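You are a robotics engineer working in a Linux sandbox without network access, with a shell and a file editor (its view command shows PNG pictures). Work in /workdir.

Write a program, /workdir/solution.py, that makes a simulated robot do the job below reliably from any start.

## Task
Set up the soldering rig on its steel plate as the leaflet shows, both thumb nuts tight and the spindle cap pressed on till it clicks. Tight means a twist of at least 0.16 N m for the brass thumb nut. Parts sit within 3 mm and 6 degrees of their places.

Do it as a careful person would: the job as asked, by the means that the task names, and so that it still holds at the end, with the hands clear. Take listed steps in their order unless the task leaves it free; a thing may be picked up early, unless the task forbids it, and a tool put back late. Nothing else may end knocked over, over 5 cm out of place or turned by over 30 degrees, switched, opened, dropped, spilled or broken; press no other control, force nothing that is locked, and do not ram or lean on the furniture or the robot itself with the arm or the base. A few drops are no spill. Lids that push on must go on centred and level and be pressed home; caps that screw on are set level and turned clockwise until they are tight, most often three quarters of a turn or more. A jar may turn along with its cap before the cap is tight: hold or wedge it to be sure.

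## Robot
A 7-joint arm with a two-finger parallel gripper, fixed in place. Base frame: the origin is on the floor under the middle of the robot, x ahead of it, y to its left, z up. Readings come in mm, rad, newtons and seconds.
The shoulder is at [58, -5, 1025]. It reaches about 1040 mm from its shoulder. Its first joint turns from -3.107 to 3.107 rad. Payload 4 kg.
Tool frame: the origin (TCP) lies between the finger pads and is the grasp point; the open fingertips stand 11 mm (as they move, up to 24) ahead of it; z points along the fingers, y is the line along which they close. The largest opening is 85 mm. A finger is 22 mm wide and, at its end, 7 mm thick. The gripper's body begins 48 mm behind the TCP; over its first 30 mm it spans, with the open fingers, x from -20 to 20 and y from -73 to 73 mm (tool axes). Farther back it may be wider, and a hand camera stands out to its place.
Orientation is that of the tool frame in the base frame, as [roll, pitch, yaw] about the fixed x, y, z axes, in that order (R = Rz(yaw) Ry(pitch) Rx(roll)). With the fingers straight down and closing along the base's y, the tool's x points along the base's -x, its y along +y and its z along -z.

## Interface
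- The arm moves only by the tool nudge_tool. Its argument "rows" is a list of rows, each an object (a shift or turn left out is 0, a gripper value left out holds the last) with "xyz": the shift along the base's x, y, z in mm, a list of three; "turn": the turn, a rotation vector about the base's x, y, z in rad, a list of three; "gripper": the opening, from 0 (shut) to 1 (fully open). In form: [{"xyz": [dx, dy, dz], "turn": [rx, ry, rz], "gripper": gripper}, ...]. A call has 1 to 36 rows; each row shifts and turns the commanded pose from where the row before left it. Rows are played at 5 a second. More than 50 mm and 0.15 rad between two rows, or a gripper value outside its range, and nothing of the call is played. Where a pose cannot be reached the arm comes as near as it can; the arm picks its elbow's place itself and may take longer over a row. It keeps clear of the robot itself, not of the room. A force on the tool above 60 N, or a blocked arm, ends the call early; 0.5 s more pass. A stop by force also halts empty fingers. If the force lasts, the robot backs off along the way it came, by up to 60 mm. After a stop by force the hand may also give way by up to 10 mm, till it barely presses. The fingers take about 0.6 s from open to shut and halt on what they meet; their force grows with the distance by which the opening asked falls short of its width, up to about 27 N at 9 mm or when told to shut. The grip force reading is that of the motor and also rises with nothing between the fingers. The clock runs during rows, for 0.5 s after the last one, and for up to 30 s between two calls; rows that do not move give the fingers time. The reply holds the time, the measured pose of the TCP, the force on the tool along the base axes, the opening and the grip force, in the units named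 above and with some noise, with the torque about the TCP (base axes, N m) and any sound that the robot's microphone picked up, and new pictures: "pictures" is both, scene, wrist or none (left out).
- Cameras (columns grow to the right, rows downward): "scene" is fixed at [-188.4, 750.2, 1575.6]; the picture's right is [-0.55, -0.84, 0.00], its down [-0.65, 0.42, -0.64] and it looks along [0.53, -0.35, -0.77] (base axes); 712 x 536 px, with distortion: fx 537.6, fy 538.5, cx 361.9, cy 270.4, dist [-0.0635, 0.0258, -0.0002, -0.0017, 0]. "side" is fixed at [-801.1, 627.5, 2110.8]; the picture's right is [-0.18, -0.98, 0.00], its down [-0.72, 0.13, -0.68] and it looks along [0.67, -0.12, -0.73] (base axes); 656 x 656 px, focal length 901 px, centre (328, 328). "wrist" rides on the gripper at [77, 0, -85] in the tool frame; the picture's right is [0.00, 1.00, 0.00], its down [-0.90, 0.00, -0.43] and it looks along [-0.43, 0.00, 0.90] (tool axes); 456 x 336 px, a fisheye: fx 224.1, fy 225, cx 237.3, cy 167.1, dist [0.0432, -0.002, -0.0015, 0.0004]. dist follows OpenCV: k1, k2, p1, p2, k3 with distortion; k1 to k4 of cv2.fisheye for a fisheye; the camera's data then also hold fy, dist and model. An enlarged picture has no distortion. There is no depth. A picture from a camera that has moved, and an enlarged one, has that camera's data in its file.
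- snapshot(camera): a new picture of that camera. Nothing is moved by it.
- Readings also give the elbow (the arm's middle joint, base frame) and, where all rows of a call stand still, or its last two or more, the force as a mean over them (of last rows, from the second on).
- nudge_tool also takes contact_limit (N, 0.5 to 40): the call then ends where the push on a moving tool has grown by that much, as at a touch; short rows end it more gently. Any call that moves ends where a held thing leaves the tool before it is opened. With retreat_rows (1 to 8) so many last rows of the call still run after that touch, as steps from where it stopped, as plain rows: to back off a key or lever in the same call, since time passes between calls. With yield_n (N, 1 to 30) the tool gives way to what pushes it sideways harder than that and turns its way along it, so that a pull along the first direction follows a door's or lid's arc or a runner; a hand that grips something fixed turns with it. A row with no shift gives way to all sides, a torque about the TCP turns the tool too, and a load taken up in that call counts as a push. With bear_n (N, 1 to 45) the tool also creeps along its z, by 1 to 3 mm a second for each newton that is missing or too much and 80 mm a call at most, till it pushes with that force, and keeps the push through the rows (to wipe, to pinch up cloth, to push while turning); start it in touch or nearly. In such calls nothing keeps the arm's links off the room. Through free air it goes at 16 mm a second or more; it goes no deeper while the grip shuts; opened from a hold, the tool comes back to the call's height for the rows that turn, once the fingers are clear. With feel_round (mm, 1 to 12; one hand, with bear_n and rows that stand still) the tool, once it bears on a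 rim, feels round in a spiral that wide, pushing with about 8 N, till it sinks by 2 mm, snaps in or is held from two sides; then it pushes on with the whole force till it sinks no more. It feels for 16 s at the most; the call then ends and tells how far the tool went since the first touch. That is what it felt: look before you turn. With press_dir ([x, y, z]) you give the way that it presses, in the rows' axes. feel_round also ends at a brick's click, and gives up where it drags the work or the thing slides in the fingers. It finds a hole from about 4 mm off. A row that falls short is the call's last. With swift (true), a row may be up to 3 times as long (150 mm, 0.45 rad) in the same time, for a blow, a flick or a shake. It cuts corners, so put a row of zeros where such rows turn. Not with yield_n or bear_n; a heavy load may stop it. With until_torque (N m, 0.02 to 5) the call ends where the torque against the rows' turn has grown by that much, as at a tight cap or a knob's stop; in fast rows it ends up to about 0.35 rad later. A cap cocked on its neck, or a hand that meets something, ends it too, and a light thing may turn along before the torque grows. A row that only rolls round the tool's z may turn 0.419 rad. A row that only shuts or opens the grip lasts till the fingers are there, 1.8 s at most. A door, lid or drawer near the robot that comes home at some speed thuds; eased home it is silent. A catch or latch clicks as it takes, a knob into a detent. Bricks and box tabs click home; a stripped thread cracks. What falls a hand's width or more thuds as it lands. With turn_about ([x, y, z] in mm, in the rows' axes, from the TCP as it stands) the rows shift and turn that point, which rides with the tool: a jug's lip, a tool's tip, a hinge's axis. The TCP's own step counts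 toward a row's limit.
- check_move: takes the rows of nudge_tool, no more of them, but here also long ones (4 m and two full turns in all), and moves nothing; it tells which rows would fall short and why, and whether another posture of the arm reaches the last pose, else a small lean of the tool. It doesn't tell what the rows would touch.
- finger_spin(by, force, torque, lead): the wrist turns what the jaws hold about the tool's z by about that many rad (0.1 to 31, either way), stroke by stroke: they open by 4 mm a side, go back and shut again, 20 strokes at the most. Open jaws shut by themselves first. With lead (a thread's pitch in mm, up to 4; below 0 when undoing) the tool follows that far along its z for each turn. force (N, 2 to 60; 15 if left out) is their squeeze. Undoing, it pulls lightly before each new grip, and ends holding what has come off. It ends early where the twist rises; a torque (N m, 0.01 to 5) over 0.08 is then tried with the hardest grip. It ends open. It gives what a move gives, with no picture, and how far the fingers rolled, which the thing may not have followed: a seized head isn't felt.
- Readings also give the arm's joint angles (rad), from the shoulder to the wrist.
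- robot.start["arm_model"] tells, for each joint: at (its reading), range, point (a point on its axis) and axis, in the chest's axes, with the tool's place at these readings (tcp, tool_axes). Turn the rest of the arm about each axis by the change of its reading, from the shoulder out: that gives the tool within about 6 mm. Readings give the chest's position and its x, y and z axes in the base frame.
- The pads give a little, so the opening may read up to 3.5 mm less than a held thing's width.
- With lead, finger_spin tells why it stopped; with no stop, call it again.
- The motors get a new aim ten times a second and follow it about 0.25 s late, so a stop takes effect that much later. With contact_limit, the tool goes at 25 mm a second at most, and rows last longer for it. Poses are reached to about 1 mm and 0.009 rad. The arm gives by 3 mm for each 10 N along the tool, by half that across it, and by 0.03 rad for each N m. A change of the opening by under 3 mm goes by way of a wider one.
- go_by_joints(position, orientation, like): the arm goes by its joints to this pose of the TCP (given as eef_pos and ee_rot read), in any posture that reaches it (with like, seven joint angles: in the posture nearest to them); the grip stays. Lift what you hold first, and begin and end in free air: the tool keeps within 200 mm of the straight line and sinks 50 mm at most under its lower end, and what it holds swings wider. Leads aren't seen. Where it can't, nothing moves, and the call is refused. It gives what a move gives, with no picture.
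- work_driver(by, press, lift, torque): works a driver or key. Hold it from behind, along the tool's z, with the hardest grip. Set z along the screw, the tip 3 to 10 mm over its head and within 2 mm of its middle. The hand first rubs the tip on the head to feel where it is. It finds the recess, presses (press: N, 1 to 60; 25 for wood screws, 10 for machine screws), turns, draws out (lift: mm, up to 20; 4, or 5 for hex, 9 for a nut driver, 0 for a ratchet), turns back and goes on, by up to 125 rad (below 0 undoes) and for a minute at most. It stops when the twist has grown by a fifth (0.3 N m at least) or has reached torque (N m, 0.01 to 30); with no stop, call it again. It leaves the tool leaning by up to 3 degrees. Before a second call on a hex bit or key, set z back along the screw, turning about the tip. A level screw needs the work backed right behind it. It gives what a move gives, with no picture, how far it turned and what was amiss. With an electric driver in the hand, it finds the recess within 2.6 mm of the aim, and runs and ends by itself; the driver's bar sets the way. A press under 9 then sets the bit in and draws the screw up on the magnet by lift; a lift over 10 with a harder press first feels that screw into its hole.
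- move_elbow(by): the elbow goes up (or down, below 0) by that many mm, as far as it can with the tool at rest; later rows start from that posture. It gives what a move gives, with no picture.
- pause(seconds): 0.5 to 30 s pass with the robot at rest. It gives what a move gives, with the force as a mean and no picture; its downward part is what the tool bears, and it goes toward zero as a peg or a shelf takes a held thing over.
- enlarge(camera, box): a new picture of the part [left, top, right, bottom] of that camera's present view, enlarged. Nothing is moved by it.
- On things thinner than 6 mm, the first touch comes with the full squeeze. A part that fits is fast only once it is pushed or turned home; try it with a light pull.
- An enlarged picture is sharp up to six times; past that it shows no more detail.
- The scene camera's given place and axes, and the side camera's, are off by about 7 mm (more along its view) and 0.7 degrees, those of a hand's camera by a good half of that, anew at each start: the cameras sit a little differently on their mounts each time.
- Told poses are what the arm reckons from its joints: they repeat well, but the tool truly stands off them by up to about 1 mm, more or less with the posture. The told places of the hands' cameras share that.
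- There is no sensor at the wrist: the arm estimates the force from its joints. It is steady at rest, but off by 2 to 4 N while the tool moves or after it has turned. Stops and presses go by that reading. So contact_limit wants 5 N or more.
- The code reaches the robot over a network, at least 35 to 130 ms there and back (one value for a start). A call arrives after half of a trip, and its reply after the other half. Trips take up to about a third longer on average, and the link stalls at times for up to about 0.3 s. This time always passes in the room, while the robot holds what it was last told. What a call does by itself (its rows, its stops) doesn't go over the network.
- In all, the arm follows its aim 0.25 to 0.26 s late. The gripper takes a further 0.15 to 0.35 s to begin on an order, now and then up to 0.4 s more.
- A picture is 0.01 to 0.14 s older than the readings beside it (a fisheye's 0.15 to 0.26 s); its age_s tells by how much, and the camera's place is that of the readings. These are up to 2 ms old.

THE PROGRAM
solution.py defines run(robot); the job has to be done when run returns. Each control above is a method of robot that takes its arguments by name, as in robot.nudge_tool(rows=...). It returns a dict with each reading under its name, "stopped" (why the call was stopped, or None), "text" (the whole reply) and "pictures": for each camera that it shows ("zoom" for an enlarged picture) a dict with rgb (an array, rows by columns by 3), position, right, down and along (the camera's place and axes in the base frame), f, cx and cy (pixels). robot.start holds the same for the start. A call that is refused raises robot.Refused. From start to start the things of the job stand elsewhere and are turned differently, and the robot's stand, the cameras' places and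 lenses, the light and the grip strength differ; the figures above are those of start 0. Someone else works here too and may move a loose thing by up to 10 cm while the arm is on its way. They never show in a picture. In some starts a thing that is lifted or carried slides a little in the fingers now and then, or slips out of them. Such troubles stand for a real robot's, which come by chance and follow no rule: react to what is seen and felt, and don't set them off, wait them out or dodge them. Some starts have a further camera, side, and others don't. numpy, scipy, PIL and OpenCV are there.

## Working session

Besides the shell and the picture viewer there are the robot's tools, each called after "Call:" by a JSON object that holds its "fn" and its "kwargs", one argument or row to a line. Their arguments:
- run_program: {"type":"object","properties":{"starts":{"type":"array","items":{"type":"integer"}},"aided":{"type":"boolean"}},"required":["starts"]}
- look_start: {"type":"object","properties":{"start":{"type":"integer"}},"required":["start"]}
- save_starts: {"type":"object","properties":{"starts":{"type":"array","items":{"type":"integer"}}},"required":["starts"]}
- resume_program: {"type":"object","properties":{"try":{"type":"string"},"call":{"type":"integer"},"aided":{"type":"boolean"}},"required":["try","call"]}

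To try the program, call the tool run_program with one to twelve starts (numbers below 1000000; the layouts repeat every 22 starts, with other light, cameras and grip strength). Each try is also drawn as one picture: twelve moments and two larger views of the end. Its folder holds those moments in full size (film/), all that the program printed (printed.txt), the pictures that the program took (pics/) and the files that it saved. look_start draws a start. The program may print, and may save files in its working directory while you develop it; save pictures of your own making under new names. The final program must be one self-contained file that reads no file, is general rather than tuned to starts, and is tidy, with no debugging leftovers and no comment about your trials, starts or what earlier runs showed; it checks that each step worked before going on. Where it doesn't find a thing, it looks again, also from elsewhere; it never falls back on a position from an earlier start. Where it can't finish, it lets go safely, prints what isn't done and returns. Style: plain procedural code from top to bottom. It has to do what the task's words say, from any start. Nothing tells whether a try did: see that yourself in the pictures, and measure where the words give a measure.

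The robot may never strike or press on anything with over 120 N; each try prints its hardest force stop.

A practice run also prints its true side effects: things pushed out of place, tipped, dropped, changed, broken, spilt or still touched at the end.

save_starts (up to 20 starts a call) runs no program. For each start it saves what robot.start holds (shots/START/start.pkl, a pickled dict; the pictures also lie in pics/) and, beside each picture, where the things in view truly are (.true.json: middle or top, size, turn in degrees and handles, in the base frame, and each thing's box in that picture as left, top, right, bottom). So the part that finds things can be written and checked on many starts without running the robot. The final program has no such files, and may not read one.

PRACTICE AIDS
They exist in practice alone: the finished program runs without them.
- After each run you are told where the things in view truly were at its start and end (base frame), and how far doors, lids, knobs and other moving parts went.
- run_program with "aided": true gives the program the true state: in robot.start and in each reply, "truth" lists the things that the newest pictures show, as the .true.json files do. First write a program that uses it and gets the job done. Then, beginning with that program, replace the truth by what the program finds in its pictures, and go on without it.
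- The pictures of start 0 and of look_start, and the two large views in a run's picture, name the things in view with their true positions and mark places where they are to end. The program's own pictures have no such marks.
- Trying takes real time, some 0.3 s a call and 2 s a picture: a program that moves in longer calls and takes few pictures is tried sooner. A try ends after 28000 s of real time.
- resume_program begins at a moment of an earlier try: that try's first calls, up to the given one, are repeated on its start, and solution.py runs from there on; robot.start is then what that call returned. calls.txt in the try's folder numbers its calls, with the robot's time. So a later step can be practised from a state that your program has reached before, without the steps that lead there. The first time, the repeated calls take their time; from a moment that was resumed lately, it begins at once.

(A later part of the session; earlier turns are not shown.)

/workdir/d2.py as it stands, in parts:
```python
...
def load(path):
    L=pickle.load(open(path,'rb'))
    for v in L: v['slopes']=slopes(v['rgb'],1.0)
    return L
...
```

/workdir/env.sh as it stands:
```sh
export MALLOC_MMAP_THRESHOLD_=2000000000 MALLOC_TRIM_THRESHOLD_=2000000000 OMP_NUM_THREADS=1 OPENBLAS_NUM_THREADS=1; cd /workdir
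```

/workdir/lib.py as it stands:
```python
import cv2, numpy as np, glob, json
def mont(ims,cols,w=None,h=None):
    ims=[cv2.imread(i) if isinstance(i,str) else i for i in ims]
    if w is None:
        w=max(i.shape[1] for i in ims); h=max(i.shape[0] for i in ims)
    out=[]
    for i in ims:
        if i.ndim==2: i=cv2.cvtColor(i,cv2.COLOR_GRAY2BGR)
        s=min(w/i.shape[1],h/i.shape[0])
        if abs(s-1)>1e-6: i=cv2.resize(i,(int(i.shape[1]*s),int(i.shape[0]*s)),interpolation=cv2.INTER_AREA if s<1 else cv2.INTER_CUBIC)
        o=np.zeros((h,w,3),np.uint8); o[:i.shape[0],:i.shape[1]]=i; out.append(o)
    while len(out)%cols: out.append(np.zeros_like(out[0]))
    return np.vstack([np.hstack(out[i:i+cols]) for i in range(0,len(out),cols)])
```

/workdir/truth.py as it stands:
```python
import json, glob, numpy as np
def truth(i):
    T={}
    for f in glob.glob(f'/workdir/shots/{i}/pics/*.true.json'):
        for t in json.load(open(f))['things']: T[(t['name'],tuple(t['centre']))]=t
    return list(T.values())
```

```bash
. /workdir/env.sh; cat /tmp/bench.log | tr '\n' ';'; uptime; nproc; cat > bench_show.py <<'E'
from d2 import *
rows=sum((pickle.load(open(f,'rb')) for f in sorted(glob.glob('bench/*.feat'))),[])
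for name in sys.argv[1:]:
    T=[r for r in rows if r['name']==name and r['d']<6]; F=[r for r in rows if r['name']==name and r['d']>=12]
    print('==',name,len(T),len(F))
    for tag,L in (('T',sorted(T,key=lambda r:r['score'])[:5]+sorted(T,key=lambda r:-r['f'][0])[:3]),('F',sorted(F,key=lambda r:-r['score'])[:9])):
        for r in L: print(tag,r['run'],r['p'][:2].round(),f"d{r['d']:.0f} s{r['score']:.2f} m{r['merit']:.2f}",np.array(r['why']),r['f'],round(r['spill'],2))
E
python bench_show.py spindle nut cap spacer
```

```text
024_start23 95.49613213539124;024_start56 95.70152831077576;024_start51 96.65682983398438;024_start24 87.8188705444336;022_start25 95.23761796951294;022_start26 94.15697765350342;022_start28 120.30021357536316;022_start33 141.9638946056366;021_start27 133.47289633750916;021_start29 160.4844319820404;021_start30 162.82374358177185;021_start31 162.07420349121094;0 202.3473060131073;1 142.26960039138794;2 89.38742303848267; 13:19:45 up  8:43,  0 users,  load average: 1.97, 1.45, 1.16
1
== spindle 14 68
T 024_start56 [185. 650.] d3 s0.07 m0.07 [0.27 0.89] [0.   0.   0.39 0.93 0.  ] 0.91
T 024_start23 [360. 599.] d0 s0.16 m0.16 [0.41 0.91] [0.   0.   0.47 0.91 0.  ] 0.88
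T 021_start29 [151. 785.] d1 s0.26 m0.26 [0.54 0.78] [0.12 0.16 0.63 0.65 0.  ] 0.83
T 022_start28 [ 32. 524.] d3 s0.26 m0.26 [0.55 0.75] [0.   0.   0.36 0.85 0.  ] 1.08
T 021_start30 [241. 558.] d2 s0.28 m0.28 [0.56 0.82] [0.   0.   0.41 0.89 0.  ] 0.98
T 024_start51 [150. 783.] d1 s0.31 m0.29 [0.59 0.78] [0.12 0.17 0.72 0.63 0.01] 0.85
T 021_start29 [151. 785.] d1 s0.26 m0.26 [0.54 0.78] [0.12 0.16 0.63 0.65 0.  ] 0.83
T 022_start25 [144. 326.] d2 s0.30 m0.30 [0.58 0.79] [0.04 0.06 0.46 0.72 0.  ] 0.89
F 024_start23 [414. 725.] d137 s0.20 m0.10 [0.5  0.59] [0.06 0.04 0.73 0.76 0.02] 0.89
F 1 [414. 725.] d137 s0.20 m0.12 [0.52 0.53] [0.06 0.04 0.75 0.73 0.03] 0.96
F 021_start30 [409. 656.] d193 s0.15 m0.09 [0.44 0.63] [0.08 0.04 0.68 0.75 0.02] 0.91
F 021_start29 [429. 682.] d296 s0.14 m0.08 [0.43 0.57] [0.06 0.03 0.7  0.71 0.01] 0.84
F 024_start51 [428. 681.] d295 s0.13 m0.07 [0.41 0.59] [0.05 0.03 0.73 0.72 0.02] 0.88
F 024_start56 [-103.  580.] d299 s0.12 m0.12 [0.38 0.63] [0.14 0.11 0.45 0.76 0.05] 0.85
F 024_start23 [426. 736.] d152 s0.12 m0.04 [0.4  0.54] [0.07 0.04 0.8  0.65 0.01] 0.86
F 1 [427. 737.] d153 s0.11 m0.04 [0.41 0.47] [0.07 0.05 0.83 0.61 0.  ] 0.89
F 1 [ -9. 684.] d379 s0.11 m0.11 [0.37 0.7 ] [0.   0.   0.41 0.94 0.  ] 0.95
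== nut 12 64
T 021_start29 [ 30. 599.] d2 s0.28 m0.28 [0.63 0.52] [0.   0.   0.33 0.85 0.78] 0.01
T 024_start51 [ 29. 597.] d1 s0.37 m0.37 [0.72 0.53] [0.   0.   0.4  0.9  0.85] 0.01
T 021_start31 [ 97. 647.] d2 s0.39 m0.39 [0.75 0.5 ] [0.   0.   0.43 0.88 0.84] 0.01
T 022_start26 [221. 718.] d2 s0.40 m0.40 [0.72 0.61] [0.   0.   0.52 0.93 0.81] 0.01
T 022_start25 [289. 575.] d2 s0.40 m0.40 [0.73 0.58] [0.   0.   0.41 0.84 0.8 ] 0.01
T 021_start27 [228. 518.] d3 s0.44 m0.44 [0.75 0.61] [0.01 0.   0.44 0.8  1.  ] 0.1
T 0 [526. 291.] d0 s0.43 m0.43 [0.76 0.57] [0.   0.   0.32 0.93 0.78] 0.01
T 021_start29 [ 30. 599.] d2 s0.28 m0.28 [0.63 0.52] [0.   0.   0.33 0.85 0.78] 0.01
F 021_start31 [364. 758.] d291 s0.49 m0.49 [0.76 0.7 ] [0.   0.   0.54 0.91 0.86] 0.01
F 1 [461. 502.] d77 s0.47 m0.47 [0.77 0.63] [0.   0.   0.42 0.8  0.83] 0.01
F 024_start23 [460. 502.] d77 s0.45 m0.45 [0.76 0.61] [0.   0.   0.37 0.82 0.82] 0.01
F 022_start25 [ 74. 609.] d216 s0.44 m0.44 [0.81 0.46] [0.   0.   0.38 0.89 0.9 ] 0.01
F 021_start30 [414. 505.] d315 s0.43 m0.43 [0.79 0.49] [0.   0.   0.32 0.9  0.85] 0.01
F 022_start33 [ 74. 662.] d999 s0.42 m0.42 [0.76 0.54] [0.   0.   0.43 0.88 0.82] 0.01
F 021_start27 [344. 682.] d201 s0.38 m0.38 [0.7  0.61] [0.   0.   0.46 0.92 0.77] 0.01
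F 024_start51 [155. 706.] d167 s0.38 m0.26 [0.72 0.54] [0.   0.   0.58 0.79 0.85] 0.01
F 0 [528. 530.] d239 s0.37 m0.37 [0.73 0.48] [0.   0.   0.37 0.93 0.79] 0.01
== cap 0 67
F 022_start26 [426. 256.] d999 s0.64 m0.64 [0.9  0.63] [0.   0.   0.45 0.84 0.85] 0.0
F 024_start24 [718. 157.] d999 s0.62 m0.49 [0.91 0.58] [0.   0.   0.62 0.63 0.79] 0.0
F 024_start51 [502. 398.] d999 s0.61 m0.61 [0.89 0.6 ] [0.   0.   0.43 0.87 0.83] 0.0
F 1 [553. 106.] d999 s0.61 m0.61 [0.9  0.56] [0.   0.   0.51 0.76 0.81] 0.0
F 024_start23 [554. 106.] d999 s0.56 m0.56 [0.88 0.53] [0.   0.   0.47 0.82 0.81] 0.0
F 021_start31 [377. 213.] d999 s0.55 m0.41 [0.86 0.55] [0.   0.   0.42 0.88 0.83] 0.0
F 022_start33 [410. 125.] d999 s0.53 m0.53 [0.86 0.5 ] [0.   0.   0.42 0.91 0.76] 0.0
F 022_start25 [337. 152.] d999 s0.50 m0.50 [0.86 0.47] [0.   0.   0.39 0.9  0.77] 0.0
F 022_start28 [474. 239.] d999 s0.48 m0.48 [0.82 0.51] [0.   0.   0.41 0.79 0.8 ] 0.0
== spacer 28 33
T 022_start25 [102. 401.] d2 s0.28 m0.28 [0.78 0.22] [0.02 0.01 0.57 0.77 0.95] 0.0
T 022_start28 [152. 668.] d2 s0.32 m0.32 [0.69 0.46] [0.   0.   0.37 0.9  0.75] 0.0
T 021_start30 [200. 611.] d2 s0.33 m0.33 [0.72 0.4 ] [0.   0.   0.34 0.92 0.75] 0.0
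T 022_start33 [171. 446.] d1 s0.35 m0.35 [0.71 0.48] [0.   0.   0.43 0.8  0.77] 0.01
T 022_start28 [ 93. 598.] d2 s0.35 m0.35 [0.74 0.41] [0.   0.   0.37 0.88 0.73] 0.0
T 024_start24 [373. 330.] d1 s0.41 m0.18 [0.79 0.43] [0.04 0.04 0.64 0.43 0.79] 0.04
T 022_start25 [102. 401.] d2 s0.28 m0.28 [0.78 0.22] [0.02 0.01 0.57 0.77 0.95] 0.0
T 021_start27 [182. 710.] d3 s0.42 m0.42 [0.79 0.45] [0.01 0.01 0.44 0.93 0.72] 0.0
F 024_start56 [496. 455.] d261 s0.22 m0.22 [0.55 0.55] [0.   0.   0.36 0.85 0.84] 0.0
F 0 [429. 246.] d501 s0.17 m0.17 [0.47 0.6 ] [0.   0.   0.37 0.74 0.84] 0.01
F 024_start51 [501. 398.] d416 s0.17 m0.17 [0.46 0.65] [0.   0.   0.44 0.85 0.85] 0.01
F 022_start33 [409. 126.] d398 s0.17 m0.17 [0.48 0.53] [0.   0.   0.42 0.89 0.76] 0.0
F 022_start26 [425. 258.] d360 s0.17 m0.17 [0.45 0.64] [0.   0.   0.44 0.84 0.84] 0.0
F 024_start23 [553. 107.] d560 s0.16 m0.16 [0.47 0.52] [0.   0.   0.46 0.81 0.79] 0.0
F 021_start30 [479. 137.] d550 s0.16 m0.16 [0.48 0.45] [0.   0.   0.35 0.94 0.72] 0.0
F 1 [552. 107.] d560 s0.15 m0.15 [0.45 0.52] [0.   0.   0.49 0.76 0.77] 0.0
F 022_start28 [473. 240.] d520 s0.14 m0.14 [0.44 0.53] [0.   0.   0.41 0.78 0.81] 0.0
```

```bash
cd /workdir; ls; wc -l src/*.py; tail -3 /tmp/bench.log; ps aux | grep python | head; nproc
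```

```text
__pycache__
a.txt
b.txt
base.py
bench
bench_collect.py
bench_feat.py
bench_show.py
build.sh
calib.pkl
crop.py
d2.py
d40.py
d41.py
dev.py
ed.py
env.sh
events.sh
exp.py
lib.py
m1.py
m2.py
m3.py
mount8.npy
pics
replay.py
res.sh
runs
shots
slides.py
slides2.py
solution.py
src
src_v1
src_v2
start0
studs.py
t1.py
t2.py
t3.py
t4.py
t5.py
t6.py
truth.py
x_exp.py
x_survey.py
   32 src/00_head.py
   34 src/05_debug.py
  103 src/10_geom.py
  116 src/15_parts.py
  103 src/20_arm.py
   28 src/25_look.py
  125 src/30_fit.py
  210 src/40_find.py
  126 src/50_room.py
  226 src/55_plan.py
  219 src/60_survey.py
  200 src/70_handle.py
  216 src/80_job.py
 1738 total
1 142.26960039138794
2 89.38742303848267
3 102.9391577243805
agent     6414  0.0  0.0   4320  2668 ?        S    13:20   0:00 grep python
2
```

```bash
cd /workdir; cat src/00_head.py src/05_debug.py src/10_geom.py src/15_parts.py
```

```text
"""Sets up the soldering rig on its steel plate. Lengths are in mm, angles in rad, poses are 4x4 matrices."""
import functools
import itertools

import cv2
import numpy as np
from numpy.linalg import inv, norm
from scipy.spatial import ConvexHull
from scipy.spatial.transform import Rotation

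TABLE = 740.0
SHOULDER = np.array([58.0, -5.0, 1025.0])
UPPER_ARM, FOREARM, WRIST_TO_TCP = 420.8, 314.3, 309.5
CAMERA_MOUNT = np.array([[0, -0.902257, -0.431199, 76.9], [1, 0, 0, 0],
                         [0, -0.431199, 0.902257, -84.15], [0, 0, 0, 1]])

# Tones against the bare table, as logarithms: brightness, red over green, blue over green, play in brightness.
COLOURS = {"table": (0.0, 0.0, 0.0, 0.2), "white": (-0.05, 0.01, -0.01, 0.2), "tinned": (0.0, -0.03, 0.03, 0.25),
           "grey": (-0.38, -0.03, 0.025, 0.2), "shiny": (-0.3, -0.02, 0.01, 0.5), "steel": (-0.7, -0.07, 0.09, 0.2),
           "black": (-1.3, -0.01, 0.01, 0.3), "amber": (-0.55, 0.26, -1.1, 0.25), "brass": (-0.75, 0.2, -0.9, 0.35),
           "glare": (-0.1, 0.08, -0.65, 0.25),
           "wool": (-1.2, 0.2, -0.88, 0.35), "sponge": (-0.4, 0.13, -0.75, 0.2), "red": (-0.9, 0.93, -0.2, 0.3),
           "orange": (-0.8, 0.53, -0.5, 0.25), "green": (-0.85, -0.38, -0.18, 0.25),
           "blue": (-0.67, -0.38, 0.35, 0.25), "laminate": (-0.55, -0.28, 0.24, 0.3), "wood": (-0.43, 0.2, -0.3, 0.25),
           "any": (0.0, 0.0, 0.0, 1.0)}

LAYER = {name: k for k, name in enumerate([*COLOURS, "ground", "busy", "edges"])}

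now = {"offset": np.zeros(3), "mount error": np.eye(4), "heard": ""}
things = []


import pickle, time #D
np.set_printoptions(precision=2, suppress=True, linewidth=200) #D
DEBUG = dict(calls=0, shown=0) #D
def say(*a): #D
    print(f"[{DEBUG['calls']}]", *[round(float(x), 2) if isinstance(x, (float, np.floating)) else x for x in a]) #D
class Counting: #D
    def __init__(self, robot): self.robot, self.start, self.Refused = robot, robot.start, robot.Refused #D
    def __getattr__(self, name): #D
        def call(**kw): #D
            DEBUG["calls"] += 1 #D
            reply = getattr(self.robot, name)(**kw) #D
            if reply.get("truth"): DEBUG["truth"] = reply["truth"] #D
            extra = [l for l in reply["text"].split("\n") if l.split(":")[0] not in KNOWN_LINES] if name not in ("enlarge", "snapshot", "check_move") else [] #D
            if extra: say("   +", name, extra) #D
            if reply.get("stopped"): say("   >", name, reply.get("stopped")[:70]) #D
            return reply #D
        return call #D
def show(view, some, tag): #D
    im = np.ascontiguousarray(np.clip(view["rgb"][..., ::-1] * 1.3, 0, 255).astype("u1")) #D
    for thing in some: #D
        _, px, _, w = edge_points(view, SHAPES[thing["name"]], camera(view) @ thing["pose"], 200, covers(view, [thing])) #D
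        for q, ww in zip(px, w): cv2.circle(im, tuple(int(v) for v in np.round(q * 16)), 9, (255, 0, 255) if ww > .5 else (255, 255, 0), -1, cv2.LINE_AA, 4) #D
    cv2.putText(im, f"{DEBUG['calls']} {tag}", (4, 16), 0, .55, (0, 0, 255), 2) #D
    cv2.imwrite(f"d{DEBUG['calls']:04d}_{tag}.jpg", im) #D
def save_state(tag): #D
    pickle.dump((DEBUG["calls"], {k: (v.astype("f2") if "room" in k or k == "remoteness" else v) for k, v in now.items()}, things), open(f"state_{tag}.pkl", "wb")); say("STATE", tag) #D
def six(T): return np.r_[T[:3, 3], np.degrees(Rotation.from_matrix(T[:3, :3]).as_rotvec())] #D
KNOWN_LINES = ("clock", "eef_pos", "ee_rot", "ft_force", "mean force", "ft_torque", "width", "gripper_force", "joint angles", "elbow", "chest position", "chest axes", "joints allow a turn about the tool's z of", "stopped", "fingers rolled", "strokes", "truth") #D
TRUE_NAMES = dict(plate="base plate", spacer="spacer", carrier="carrier", board="board", clamp="clamp", nut="nut", cradle="cradle", dish="dish", jar="jar", tin="wool tin", sponge="sponge", spindle="reel spindle", spool="spool", cap="cap", iron="cordless") #D
def true_error(thing): #D
    same = [t for t in DEBUG.get("truth", []) if TRUE_NAMES[thing["name"]] in t["name"]] #D
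    if not same: return "" #D
    t = min(same, key=lambda t: norm(t["centre"] - middle_of(thing))) #D
    return f"TRUE d={np.round(t['centre'] - middle_of(thing), 1)} tilt={t['tilt']}/{np.degrees(lean_of(thing['pose'])):.0f}" #D
# ---------------------------------------------------------------- poses and meshes

def pose(position=(0, 0, 0), turn=(0, 0, 0)):
    """A 4x4 pose from a position and a rotation vector."""
    T = np.eye(4)
    T[:3, :3] = cv2.Rodrigues(np.array(turn, float))[0]
    T[:3, 3] = position
    return T


def flat(x, y, z, yaw=0.0):
    return pose((x, y, z), (0, 0, yaw))


def apply(T, points):
    return np.asarray(points, float) @ T[:3, :3].T + T[:3, 3]


def moved(T, shift=(0, 0, 0), turn=(0, 0, 0)):
    """T shifted along, and turned on the spot about, the axes of its parent frame."""
    out = pose(turn=turn) @ T
    out[:3, 3] = T[:3, 3] + shift
    return out


def turn_between(A, B):
    return Rotation.from_matrix(B[:3, :3] @ A[:3, :3].T).as_rotvec()


def close_to(A, B, shift, turn):
    return norm((A - B)[:3, 3]) < shift and norm(turn_between(A, B)) < turn


def yaw_of(T):
    return np.arctan2(T[1, 0], T[0, 0])


def lean_of(T):
    return np.arccos(np.clip(T[2, 2], -1, 1))


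def wrap(angle):
    return (angle + np.pi) % (2 * np.pi) - np.pi


def ring(a, b, r, z, x=0.0, y=0.0):
    """A level rectangle with half sides a and b and corner radius r."""
    quarter = np.repeat(np.arange(4), 9)
    angle = (quarter + np.tile(np.linspace(0, 1, 9), 4)) * np.pi / 2
    return np.c_[x + np.array([1, -1, -1, 1])[quarter] * (a - r) + r * np.cos(angle),
                 y + np.array([1, 1, -1, -1])[quarter] * (b - r) + r * np.sin(angle),
                 np.full(36, z)]


def skin(colour, rings, T=np.eye(4)):
    """Coloured triangles that join the rings, taken up the outside and down the inside."""
    colours = colour.split() if " " in colour else [colour] * (len(rings) - 1)
    out = []
    for low, high, name in zip(rings, rings[1:], colours):
        low, high = apply(T, low), apply(T, high)
        low_next, high_next = np.roll(low, -1, 0), np.roll(high, -1, 0)
        out += [(t, name) for t in np.stack([low, low_next, high_next], 1)]
        out += [(t, name) for t in np.stack([low, high_next, high], 1)]
    return out


def lathe(colour, profile, x=0.0, y=0.0, T=np.eye(4)):
    return skin(colour, [ring(r, r, r, z, x, y) for r, z in profile], T)


def block(colour, a, b, bottom, top, x=0.0, y=0.0, r=0.0, T=np.eye(4)):
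    return skin(colour, [ring(0, 0, 0, bottom, x, y), ring(a, b, r, bottom, x, y),
                         ring(a, b, r, top, x, y), ring(0, 0, 0, top, x, y)], T)


def patch(colour, a, b, r, z, x=0.0, y=0.0):
    """A flat mark on a top face, such as the mouth of a hole."""
    return skin(colour, [ring(a, b, r, z + 0.02, x, y), ring(0, 0, 0, z + 0.02, x, y)])


def mesh(triangles):
    """Faces and edges of a shape. An edge's weight says how plainly it shows as a crease."""
    tri = np.array([t for t, _ in triangles])
    colour = np.array([LAYER[c] for _, c in triangles])
    normal = np.cross(tri[:, 1] - tri[:, 0], tri[:, 2] - tri[:, 0])
    area = np.linalg.norm(normal, axis=1)
    real = area > 1e-6
    tri, colour, normal, area = tri[real], colour[real], normal[real] / area[real, None], area[real]
    sides = {}
    for face, corners in enumerate((np.round(tri + 1e-5, 3) + 0.0).tolist()):
        for k in range(3):
            key = frozenset((tuple(corners[k]), tuple(corners[k - 1])))
            sides.setdefault(key, [tri[face, [k, k - 1]]]).append(face)
    ends = np.array([s[0] for s in sides.values()])
    faces = np.array([(s[1], s[-1]) for s in sides.values()])
    bend = (normal[faces[:, 0]] * normal[faces[:, 1]]).sum(1)
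    border = (faces[:, 0] == faces[:, 1]) | (colour[faces[:, 0]] != colour[faces[:, 1]])
    keep = border | (bend < 0.9999)
    return dict(tri=tri, colour=colour, normal=normal, area=area, ends=ends[keep], faces=faces[keep],
                crease=np.where(border, 1.0, 0.35 * (bend < 0.88))[keep],
                corners=np.unique(np.round(tri.reshape(-1, 3), 2), axis=0))


# ---------------------------------------------------------------- the parts, each in its own frame, standing on z = 0

STUDS = [(-100.0, -48.0), (24.0, -48.0)]
PLATE_TOP = 10.0


def plate_shape():
    t = PLATE_TOP
    faces = block("steel", 120, 88, 0, t, r=8)
    for x, y in STUDS:
        faces += lathe("steel shiny shiny shiny", [(3, t), (3, 40), (3, 48.8), (2, 50.7), (0, 50.7)], x, y)
    for x in (22, 54):
        faces += lathe("steel shiny shiny", [(3, t), (3, 15.5), (1.85, 17.5), (0, 17.5)], x, 72)
    for x, outer in ((-8, 26.6), (62, 20.05)):
        faces += lathe("steel", [(outer, t), (outer, 16.2), (outer - 1.3, 16.2), (outer - 3, 14.5), (outer - 3, t)], x, 22)
    faces += lathe("steel shiny shiny black", [(10, t), (10, 24.3), (5.45, 24.3), (4.25, 23.1), (4.25, t)], 86, -44)
    frame = ((30.3, 2.5, t), (30.3, 2.5, 14), (29, 1, 14), (27.5, 0, 12.5), (27.5, 0, t))
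    return faces + skin("steel", [ring(a, a, r, z, -84, 22) for a, r, z in frame])


def carrier_shape():
    faces = block("green", 75, 28, 0, 5.8)
    for i in (1, -1):
        faces += patch("any", 3.6, 3.6, 3.6, 5.8, 62 * i)
        for k, (a, b, x, y) in itertools.product((1, -1), ((5, 4.5, 51.3, 11.7), (10, 1.6, 30, 26.4))):
            levels = ((a, b, 5.8), (a - 0.9, b - 0.9, 9), (0, 0, 9))
            faces += skin("green", [ring(u, v, 0, z, x * i, y * k) for u, v, z in levels])
    return faces


def board_shape():
    return (block("laminate", 46, 24.5, 0, 0.8) + block("tinned", 11, 5.5, 0.8, 2.4, -25, 14.5)
            + block("black", 7.1, 7.1, 0.8, 1.5, -25, -2) + block("tinned", 5.9, 6.4, 0.8, 2.2, 30, 12.5))


def clamp_shape():
    nose = [ring(3, 6.95, 0, 13.7, -4.8), ring(0.95, 6.1, 0, 23, -2.85), ring(0, 0, 0, 23, -2.85)]
    return (block("red", 11.35, 6.95, 0, 7.8, 2.35) + patch("any", 3.8, 3.8, 3.8, 7.8)
            + skin("red", nose, pose(turn=(0, np.pi / 2, 0))))


def cradle_shape():
    faces = block("grey", 40, 14, 0, 7.8)
    for i in (1, -1):
        faces += patch("any", 3.6, 3.6, 3.6, 7.8, 16 * i)
        for k in (1, -1):
            foot = ring(3.05, 7, 0, 7.8, 34.15 * i, 7 * k)
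            top = np.c_[foot[:, :2], 22 + 13.4 * np.abs(foot[:, 1]) / 14]
            faces += skin("grey", [foot, top, 0 * top + top.mean(0)])
    return faces


def dish_shape():
    levels = ((0, 0), (27.1, 0), (27.1, 12.5), (26.3, 12.5), (24.9, 11), (24.9, 1.9), (0, 1.9))
    return skin("grey", [ring(a, a, max(a - 21.9, 0), z) for a, z in levels])


def iron_shape():
    along = pose((0, 0, 9.5), (0, np.pi / 2, 0))
    angles = np.pi / 8 + np.arange(8) * np.pi / 4
    handle = [np.c_[r * np.cos(angles), r * np.sin(angles), np.full(8, x)]
              for r, x in ((0, -90), (7.8, -90), (10.28, -86), (10.28, 15.5), (0, 15.5))]
    front = [(9, 15.5), (5.8, 27.4), (3.2, 27.4), (3.2, 70.5), (2.2, 70.5), (0.3, 91)]
    return skin("amber", handle, along) + lathe("black black shiny shiny shiny", front, T=along)


def fingertip(width):
    """How far the fingertips stand ahead of the TCP at this opening."""
    return np.sqrt(57.5 ** 2 - (width / 2 - 5.5) ** 2) - 32.5


def pad_shape():
    """A finger's pad: its gripping face is z = 0 and its tip is y = 0."""
    rims = [np.r_[ring(11, 18.75, 0, z, 0, 18.75)[:18], ring(11, 18.75, 5, z, 0, 18.75)[18:]] for z in (0, 1.55, 6.6)]
    return skin("black black steel steel", [ring(0, 0, 0, 0, 0, 18.75), *rims, ring(0, 0, 0, 6.6, 0, 18.75)])


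def finger_shape():
    """The links that carry a pad, in the pad's frame."""
    levels = ((0, 0, 10), (13, 7.5, 10), (13, 12, 35), (13, 15.5, 48), (20, 25, 75), (0, 0, 75))
    return skin("black", [ring(a, b, 0, z, 0, -b) for a, b, z in levels], pose(turn=(-np.pi / 2, 0, 0)))


def pad_pose(width, side):
    return flat(0, 0, 0, (1 - side) * np.pi / 2) @ pose((0, width / 2 + 0.12, fingertip(width)), (-np.pi / 2, 0, 0))


SHAPES = {name: mesh(faces) for name, faces in {
    "plate": plate_shape(),
    "spacer": lathe("black", [(3.45, 1), (4.5, 0), (8, 0), (8, 18), (4.5, 18), (3.45, 17), (3.45, 1)]),
    "carrier": carrier_shape(),
    "board": board_shape(),
    "clamp": clamp_shape(),
    "nut": lathe("brass brass brass brass brass any",
                 [(3.35, 0), (7, 0), (7, 3.3), (12, 3.3), (12, 12.7), (3.35, 12.7), (3.35, 0)]),
    "cradle": cradle_shape(),
    "dish": dish_shape(),
    "jar": lathe("white white orange white white white white",
                 [(0, 0), (16.9, 0), (16.9, 6), (16.9, 25), (16.9, 26.2), (17.3, 26.2), (17.3, 38), (0, 39.5)]),
    "tin": lathe("grey grey grey wool wool", [(0, 0), (23.1, 0), (23.1, 22.7), (21.5, 22.7), (19, 26.7), (0, 30)]),
    "sponge": block("sponge", 23.5, 23.5, 0, 16.5, r=3.8),
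    "spindle": lathe("shiny", [(0, 0), (3.9, 0), (3.9, 10.2), (8, 10.2), (8, 13.4), (4, 13.4), (4, 51.3),
                               (2.85, 53.6), (0, 53.6)]),
    "spool": lathe("blue blue blue shiny blue blue blue any any",
                   [(4.6, 0), (25, 0), (25, 2.4), (21.2, 2.4), (21.2, 25.6), (25, 25.6), (25, 28), (5.5, 28),
                    (4.6, 27), (4.6, 0)]),
    "cap": lathe("black", [(0, 0), (9, 0), (9, 12), (0, 13.5)]),
    "iron": iron_shape(),
    "pad": pad_shape(),
    "finger": finger_shape()}.items()}

# How many turns about its upright bring a part onto itself; 0 for a round part.
SYMMETRY = {"plate": 1, "spacer": 0, "carrier": 2, "board": 1, "clamp": 1, "nut": 0, "cradle": 2, "dish": 4, "jar": 0,
            "tin": 0, "sponge": 4, "spindle": 0, "spool": 0, "cap": 0, "iron": 1}
```

```bash
cd /workdir; cat src/60_survey.py
```

```text
# ---------------------------------------------------------------- surveying the table

KIT = ["spacer", "spacer", "carrier", "board", "clamp", "clamp", "nut", "nut", "cradle", "dish", "jar", "tin", "sponge",
       "spindle", "spool", "cap", "iron"]
# Bearing from the middle of the work place (degrees), distance out, and tilt (degrees) of the hand for a survey.
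STATIONS = [(-12, 460, -22), (-8, 600, 0), (8, 500, 0), (24, 600, 0), (40, 540, 0)]
# These parts wait on stands: their heights, and the colour round them.
STANDS = {"carrier": (14, "ground"), "board": (16, "wood"), "clamp": (13, "wood")}
SMALL = ("nut", "spacer", "cap")
SURVEY_HEIGHT = 1060.0
COARSE, FINE = (3, 2, 1.3, 0.9, 0.6, 0.5), (2, 1.3, 0.9, 0.6, 0.4, 0.3, 0.2)
ASIDES = (0, 6, -8, 25)
# Scores from which a part counts as seen, and from which a place is worth a closer look.
PLAUSIBLE, WORTH_A_LOOK = 0.13, 0.05


def survey(robot, aside):
    """Pictures of the whole work place from high above."""
    views = []
    for offset, out, tilt in STATIONS:
        way = now["bearing"] + np.radians(offset + aside)
        goal = stance(way, out, SURVEY_HEIGHT, -np.pi / 2, np.radians(tilt))
        if "room" not in now and (now["joints"][1] < 0 or abs(now["joints"][2]) > 1.5):
            unfold(robot, goal)
        if "room" in now:
            travel(robot, goal)
        else:
            play(robot, rows_along(swing([stance_of(now["hand"]), stance_of(goal)], 45)), rest=2)
        left, right = (-20, -360) if tilt else (160, -140)
        for r in (330, 570, 810):
            corners = [(r + k, y, TABLE) for k in (-150, 150) for y in (left, right)]
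            views.append(look(robot, apply(flat(*SHOULDER[:2], 0, way), corners)))
    return views


def look_at_fingers(robot):
    views = []
    for width in (49, 85):
        set_opening(robot, width)
        tip = fingertip(width)
        corners = itertools.product((-14, 14), (-width / 2 - 10, width / 2 + 10), (tip - 40, tip + 3))
        views.append(look(robot, apply(now["hand"], list(corners))))
    return views


def calibrate(finger_views, views=(), plate=None):
    """Find how the camera sits on the hand, from the finger pads and from the plate as seen from several places."""
    def mount(x):
        return pose(x[:3], x[3:6])

    terms = [(view, SHAPES["pad"], lambda x, w=view["width"], side=side: inv(CAMERA_MOUNT @ mount(x)) @ pad_pose(w + x[6], side), ())
             for view in finger_views for side in (1, -1)]
    terms += [(view, SHAPES["plate"], lambda x, T=view["told"]: inv(T @ mount(x)) @ moved(plate["pose"], x[7:10], (0, 0, x[10])), ())
              for view in views]
    x = fit(terms, np.array([5, 5, 5, 0.007, 0.007, 0.007, 0.15, 4, 4, 0.7, 0.02]), (6, 4, 3, 2, 1.5, 1, 0.7, 0.5, 0.3, 0.2))
    now["mount error"] = mount(x)
    if plate:
        plate["pose"] = moved(plate["pose"], x[7:10], (0, 0, x[10]))


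def play_of(thing, shift):
    """How far a loose thing's pose may be off: one that stands upright stays so, and at its height."""
    if lean_of(thing["pose"]) > 0.05:
        return shift, shift, 3, 0.3, 0.3, 0.2
    return shift, shift, 0.5, 0, 0, 0.1 * (SYMMETRY[thing["name"]] > 0)


def score_of(views, thing):
    """A thing's agreement with the pictures. A small toppled part must also not be a piece of something else."""
    doubtful = lean_of(thing["pose"]) > 0.2 and thing["name"] in SMALL
    thing["spill"] = spill(views, thing) if doubtful else 0 #D
    return agreement(views, thing) * (np.exp(-12 * max(spill(views, thing) - 0.06, 0)) if doubtful else 1)


def candidates(views, name, middle, radius, floors, toppled=False):
    """Poses at which the pictures show a part, each with its score."""
    turns = toppled_turns(name) if toppled else upright_turns(name)
    small = np.ptp(SHAPES[name]["corners"], axis=0)[:2].max() < 35
    found = []
    for T in guesses(views, name, turns, middle, radius, floors, 6 if small else 3):
        centre = apply(T, SHAPES[name]["corners"]).mean(0)
        for flip in (0, np.pi) if SYMMETRY[name] == 1 and not toppled else (0,):
            thing = dict(name=name, pose=pose(centre, (0, 0, flip)) @ pose(-centre) @ T)
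            refine(views, [thing], play_of(thing, 3), (6, 4) * (name == "plate") + COARSE)
            found.append(dict(thing, score=score_of(views, thing)))
    return found


def middle_of(thing):
    corners = SHAPES[thing["name"]]["corners"]
    return apply(thing["pose"], (corners.max(0) + corners.min(0)) / 2)


def overlap(a, b):
    """Whether the middle of one thing lies within the other."""
    def inside(one, other):
        corners = SHAPES[other["name"]]["corners"]
        spot = apply(inv(other["pose"]), middle_of(one))
        top = PLATE_TOP - 3 if other["name"] == "plate" else corners[:, 2].max()
        return (spot > corners.min(0) - 5).all() and (spot < np.r_[corners.max(0)[:2], top] + 5).all()
    return inside(a, b) or inside(b, a)


def missing():
    names = list(KIT)
    for thing in things[1:]:
        names.remove(thing["name"])
    return names


def loose():
    return [thing for thing in things[1:] if "seated" not in thing and "held" not in thing]


def rig():
    return things[:1] + [thing for thing in things if "seated" in thing]


def forget(thing):
    things[:] = [other for other in things if other is not thing]


def merit_of(thing):
    """A find's score, lessened where it is toppled, hemmed in by clutter, or where a close look found nothing."""
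    merit = thing["score"] * (1 - 0.3 * (lean_of(thing["pose"]) > 0.2) - 0.2 * abs(np.sin(2 * lean_of(thing["pose"]))))
    merit *= 0.5 ** sum(norm(middle_of(thing) - middle_of(other)) < 6 for other in now["refuted"])
    corners, ways = corners_of(thing), ring(1, 1, 1, 0)
    halo = corners[(ways @ corners.T).argmax(1)] + 16 * ways
    merit *= np.mean(room_at("remoteness", *halo.T[:2]) < 10) ** 2
    if "first room" in now and room_at("first room", *middle_of(thing)[:2]) > corners_of(thing)[:, 2].min() - TABLE + 3:
        merit *= 0.5
    return merit


def find_missing(views, middle, radius, least, names=KIT, any_way_up=True, hints=()):
    """Search the pictures for the parts whose places are not known."""
    found = list(hints)
    for name in dict.fromkeys(name for name in missing() if name in names):
        floors = [(0, "ground"), (8, "wood")] + [(PLATE_TOP, "steel")] * ("first room" in now)
        if any_way_up and name not in ("carrier", "board"):
            found += candidates(views, name, middle, radius, floors, toppled=True)
        if name in STANDS:
            floors = [STANDS[name]] + floors * any_way_up
        found += candidates(views, name, middle, radius, floors)
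    merit = merit_of if any_way_up else lambda thing: thing["score"]
    for thing in sorted(found, key=merit, reverse=True):
        if merit(thing) > least and thing["name"] in missing() and not any(overlap(thing, other) for other in things):
            things.append(thing)
            thing["disturbed"] = "first room" in now
            say("found", thing["name"], thing["pose"][:3, 3], np.degrees(lean_of(thing["pose"])), thing["score"], merit_of(thing), true_error(thing)) #D
    DEBUG["found"] = found #D


def best_plate(views, middle, radius):
    found = candidates(views, "plate", middle, radius, [(0, "ground")])
    return max(found, key=lambda thing: thing["score"], default=None)


def get_bearings(robot):
    """Find the plate, the parts and what else stands on the table. Tells whether the plate was found."""
    scene = robot.start["pictures"]["scene"]
    middle = scene["position"] + scene["along"] * (TABLE - scene["position"][2]) / scene["along"][2]
    now.update(bearing=bearing(middle), refuted=[], stands=[], lens=robot.start["pictures"]["wrist"])
    for aside in ASIDES:
        views = survey(robot, aside)
        now["white"] = np.median([table_colour(view["rgb"]) for view in views], 0)
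        finger_views = look_at_fingers(robot)
        calibrate(finger_views)
        plate = best_plate(views, middle, 300)
        if plate:
            calibrate(finger_views, views, plate)
            say("plate", plate["pose"][:3, 3], np.degrees(yaw_of(plate["pose"])), plate["score"], agreement(views, plate)) #D
            if agreement(views, plate) > PLAUSIBLE:
                things.append(plate)
                map_room(views)
                find_missing(views, plate["pose"][:3, 3], 560, PLAUSIBLE, any_way_up=False)
                now["stands"] = [corners_of(thing) for thing in loose() if thing["name"] in STANDS]
                map_room(views)
                if missing():
                    find_missing(views, plate["pose"][:3, 3], 560, WORTH_A_LOOK)
                    map_room(views)
                now["first room"] = now["room"]
                return True
    return False


def rig_support(views):
    """The share of the rig's edges that the pictures confirm."""
    shares, counts = np.transpose([
        support(view, SHAPES[thing["name"]], camera(view) @ thing["pose"], covers(view, [thing]), 0.7)
        for view in views for thing in rig()])
    return shares @ counts / (counts.sum() + 20)


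def look_round(robot, hints=()):
    """Survey the table again: follow the plate if it was moved, and search for the parts that are not where they were."""
    now["surveys"] = now.get("surveys", 0) + 1
    views = survey(robot, ASIDES[now["surveys"] % len(ASIDES)])
    refine(views, rig(), (3, 3, 0.3, 0, 0, 0.02), COARSE)
    say("look round", rig_support(views)) #D
    if rig_support(views) < 0.3:
        plate = best_plate(views, things[0]["pose"][:3, 3], 150)
        if plate and plate["score"] > agreement(views, things[0]):
            change = plate["pose"] @ inv(things[0]["pose"])
            for thing in rig():
                thing["pose"] = change @ thing["pose"]
    for thing in loose():
        refine(views, [thing], play_of(thing, 1), COARSE[2:])
        if agreement(views, thing) < WORTH_A_LOOK:
            say("  gone", thing["name"], agreement(views, thing)) #D
            forget(thing)
    for thing in hints:
        refine(views, [thing], play_of(thing, 1), COARSE[2:])
        fit_aslant(views, thing)
        thing["score"] = score_of(views, thing)
    find_missing(views, things[0]["pose"][:3, 3], 600, WORTH_A_LOOK, hints=hints)
    map_room(views)
```

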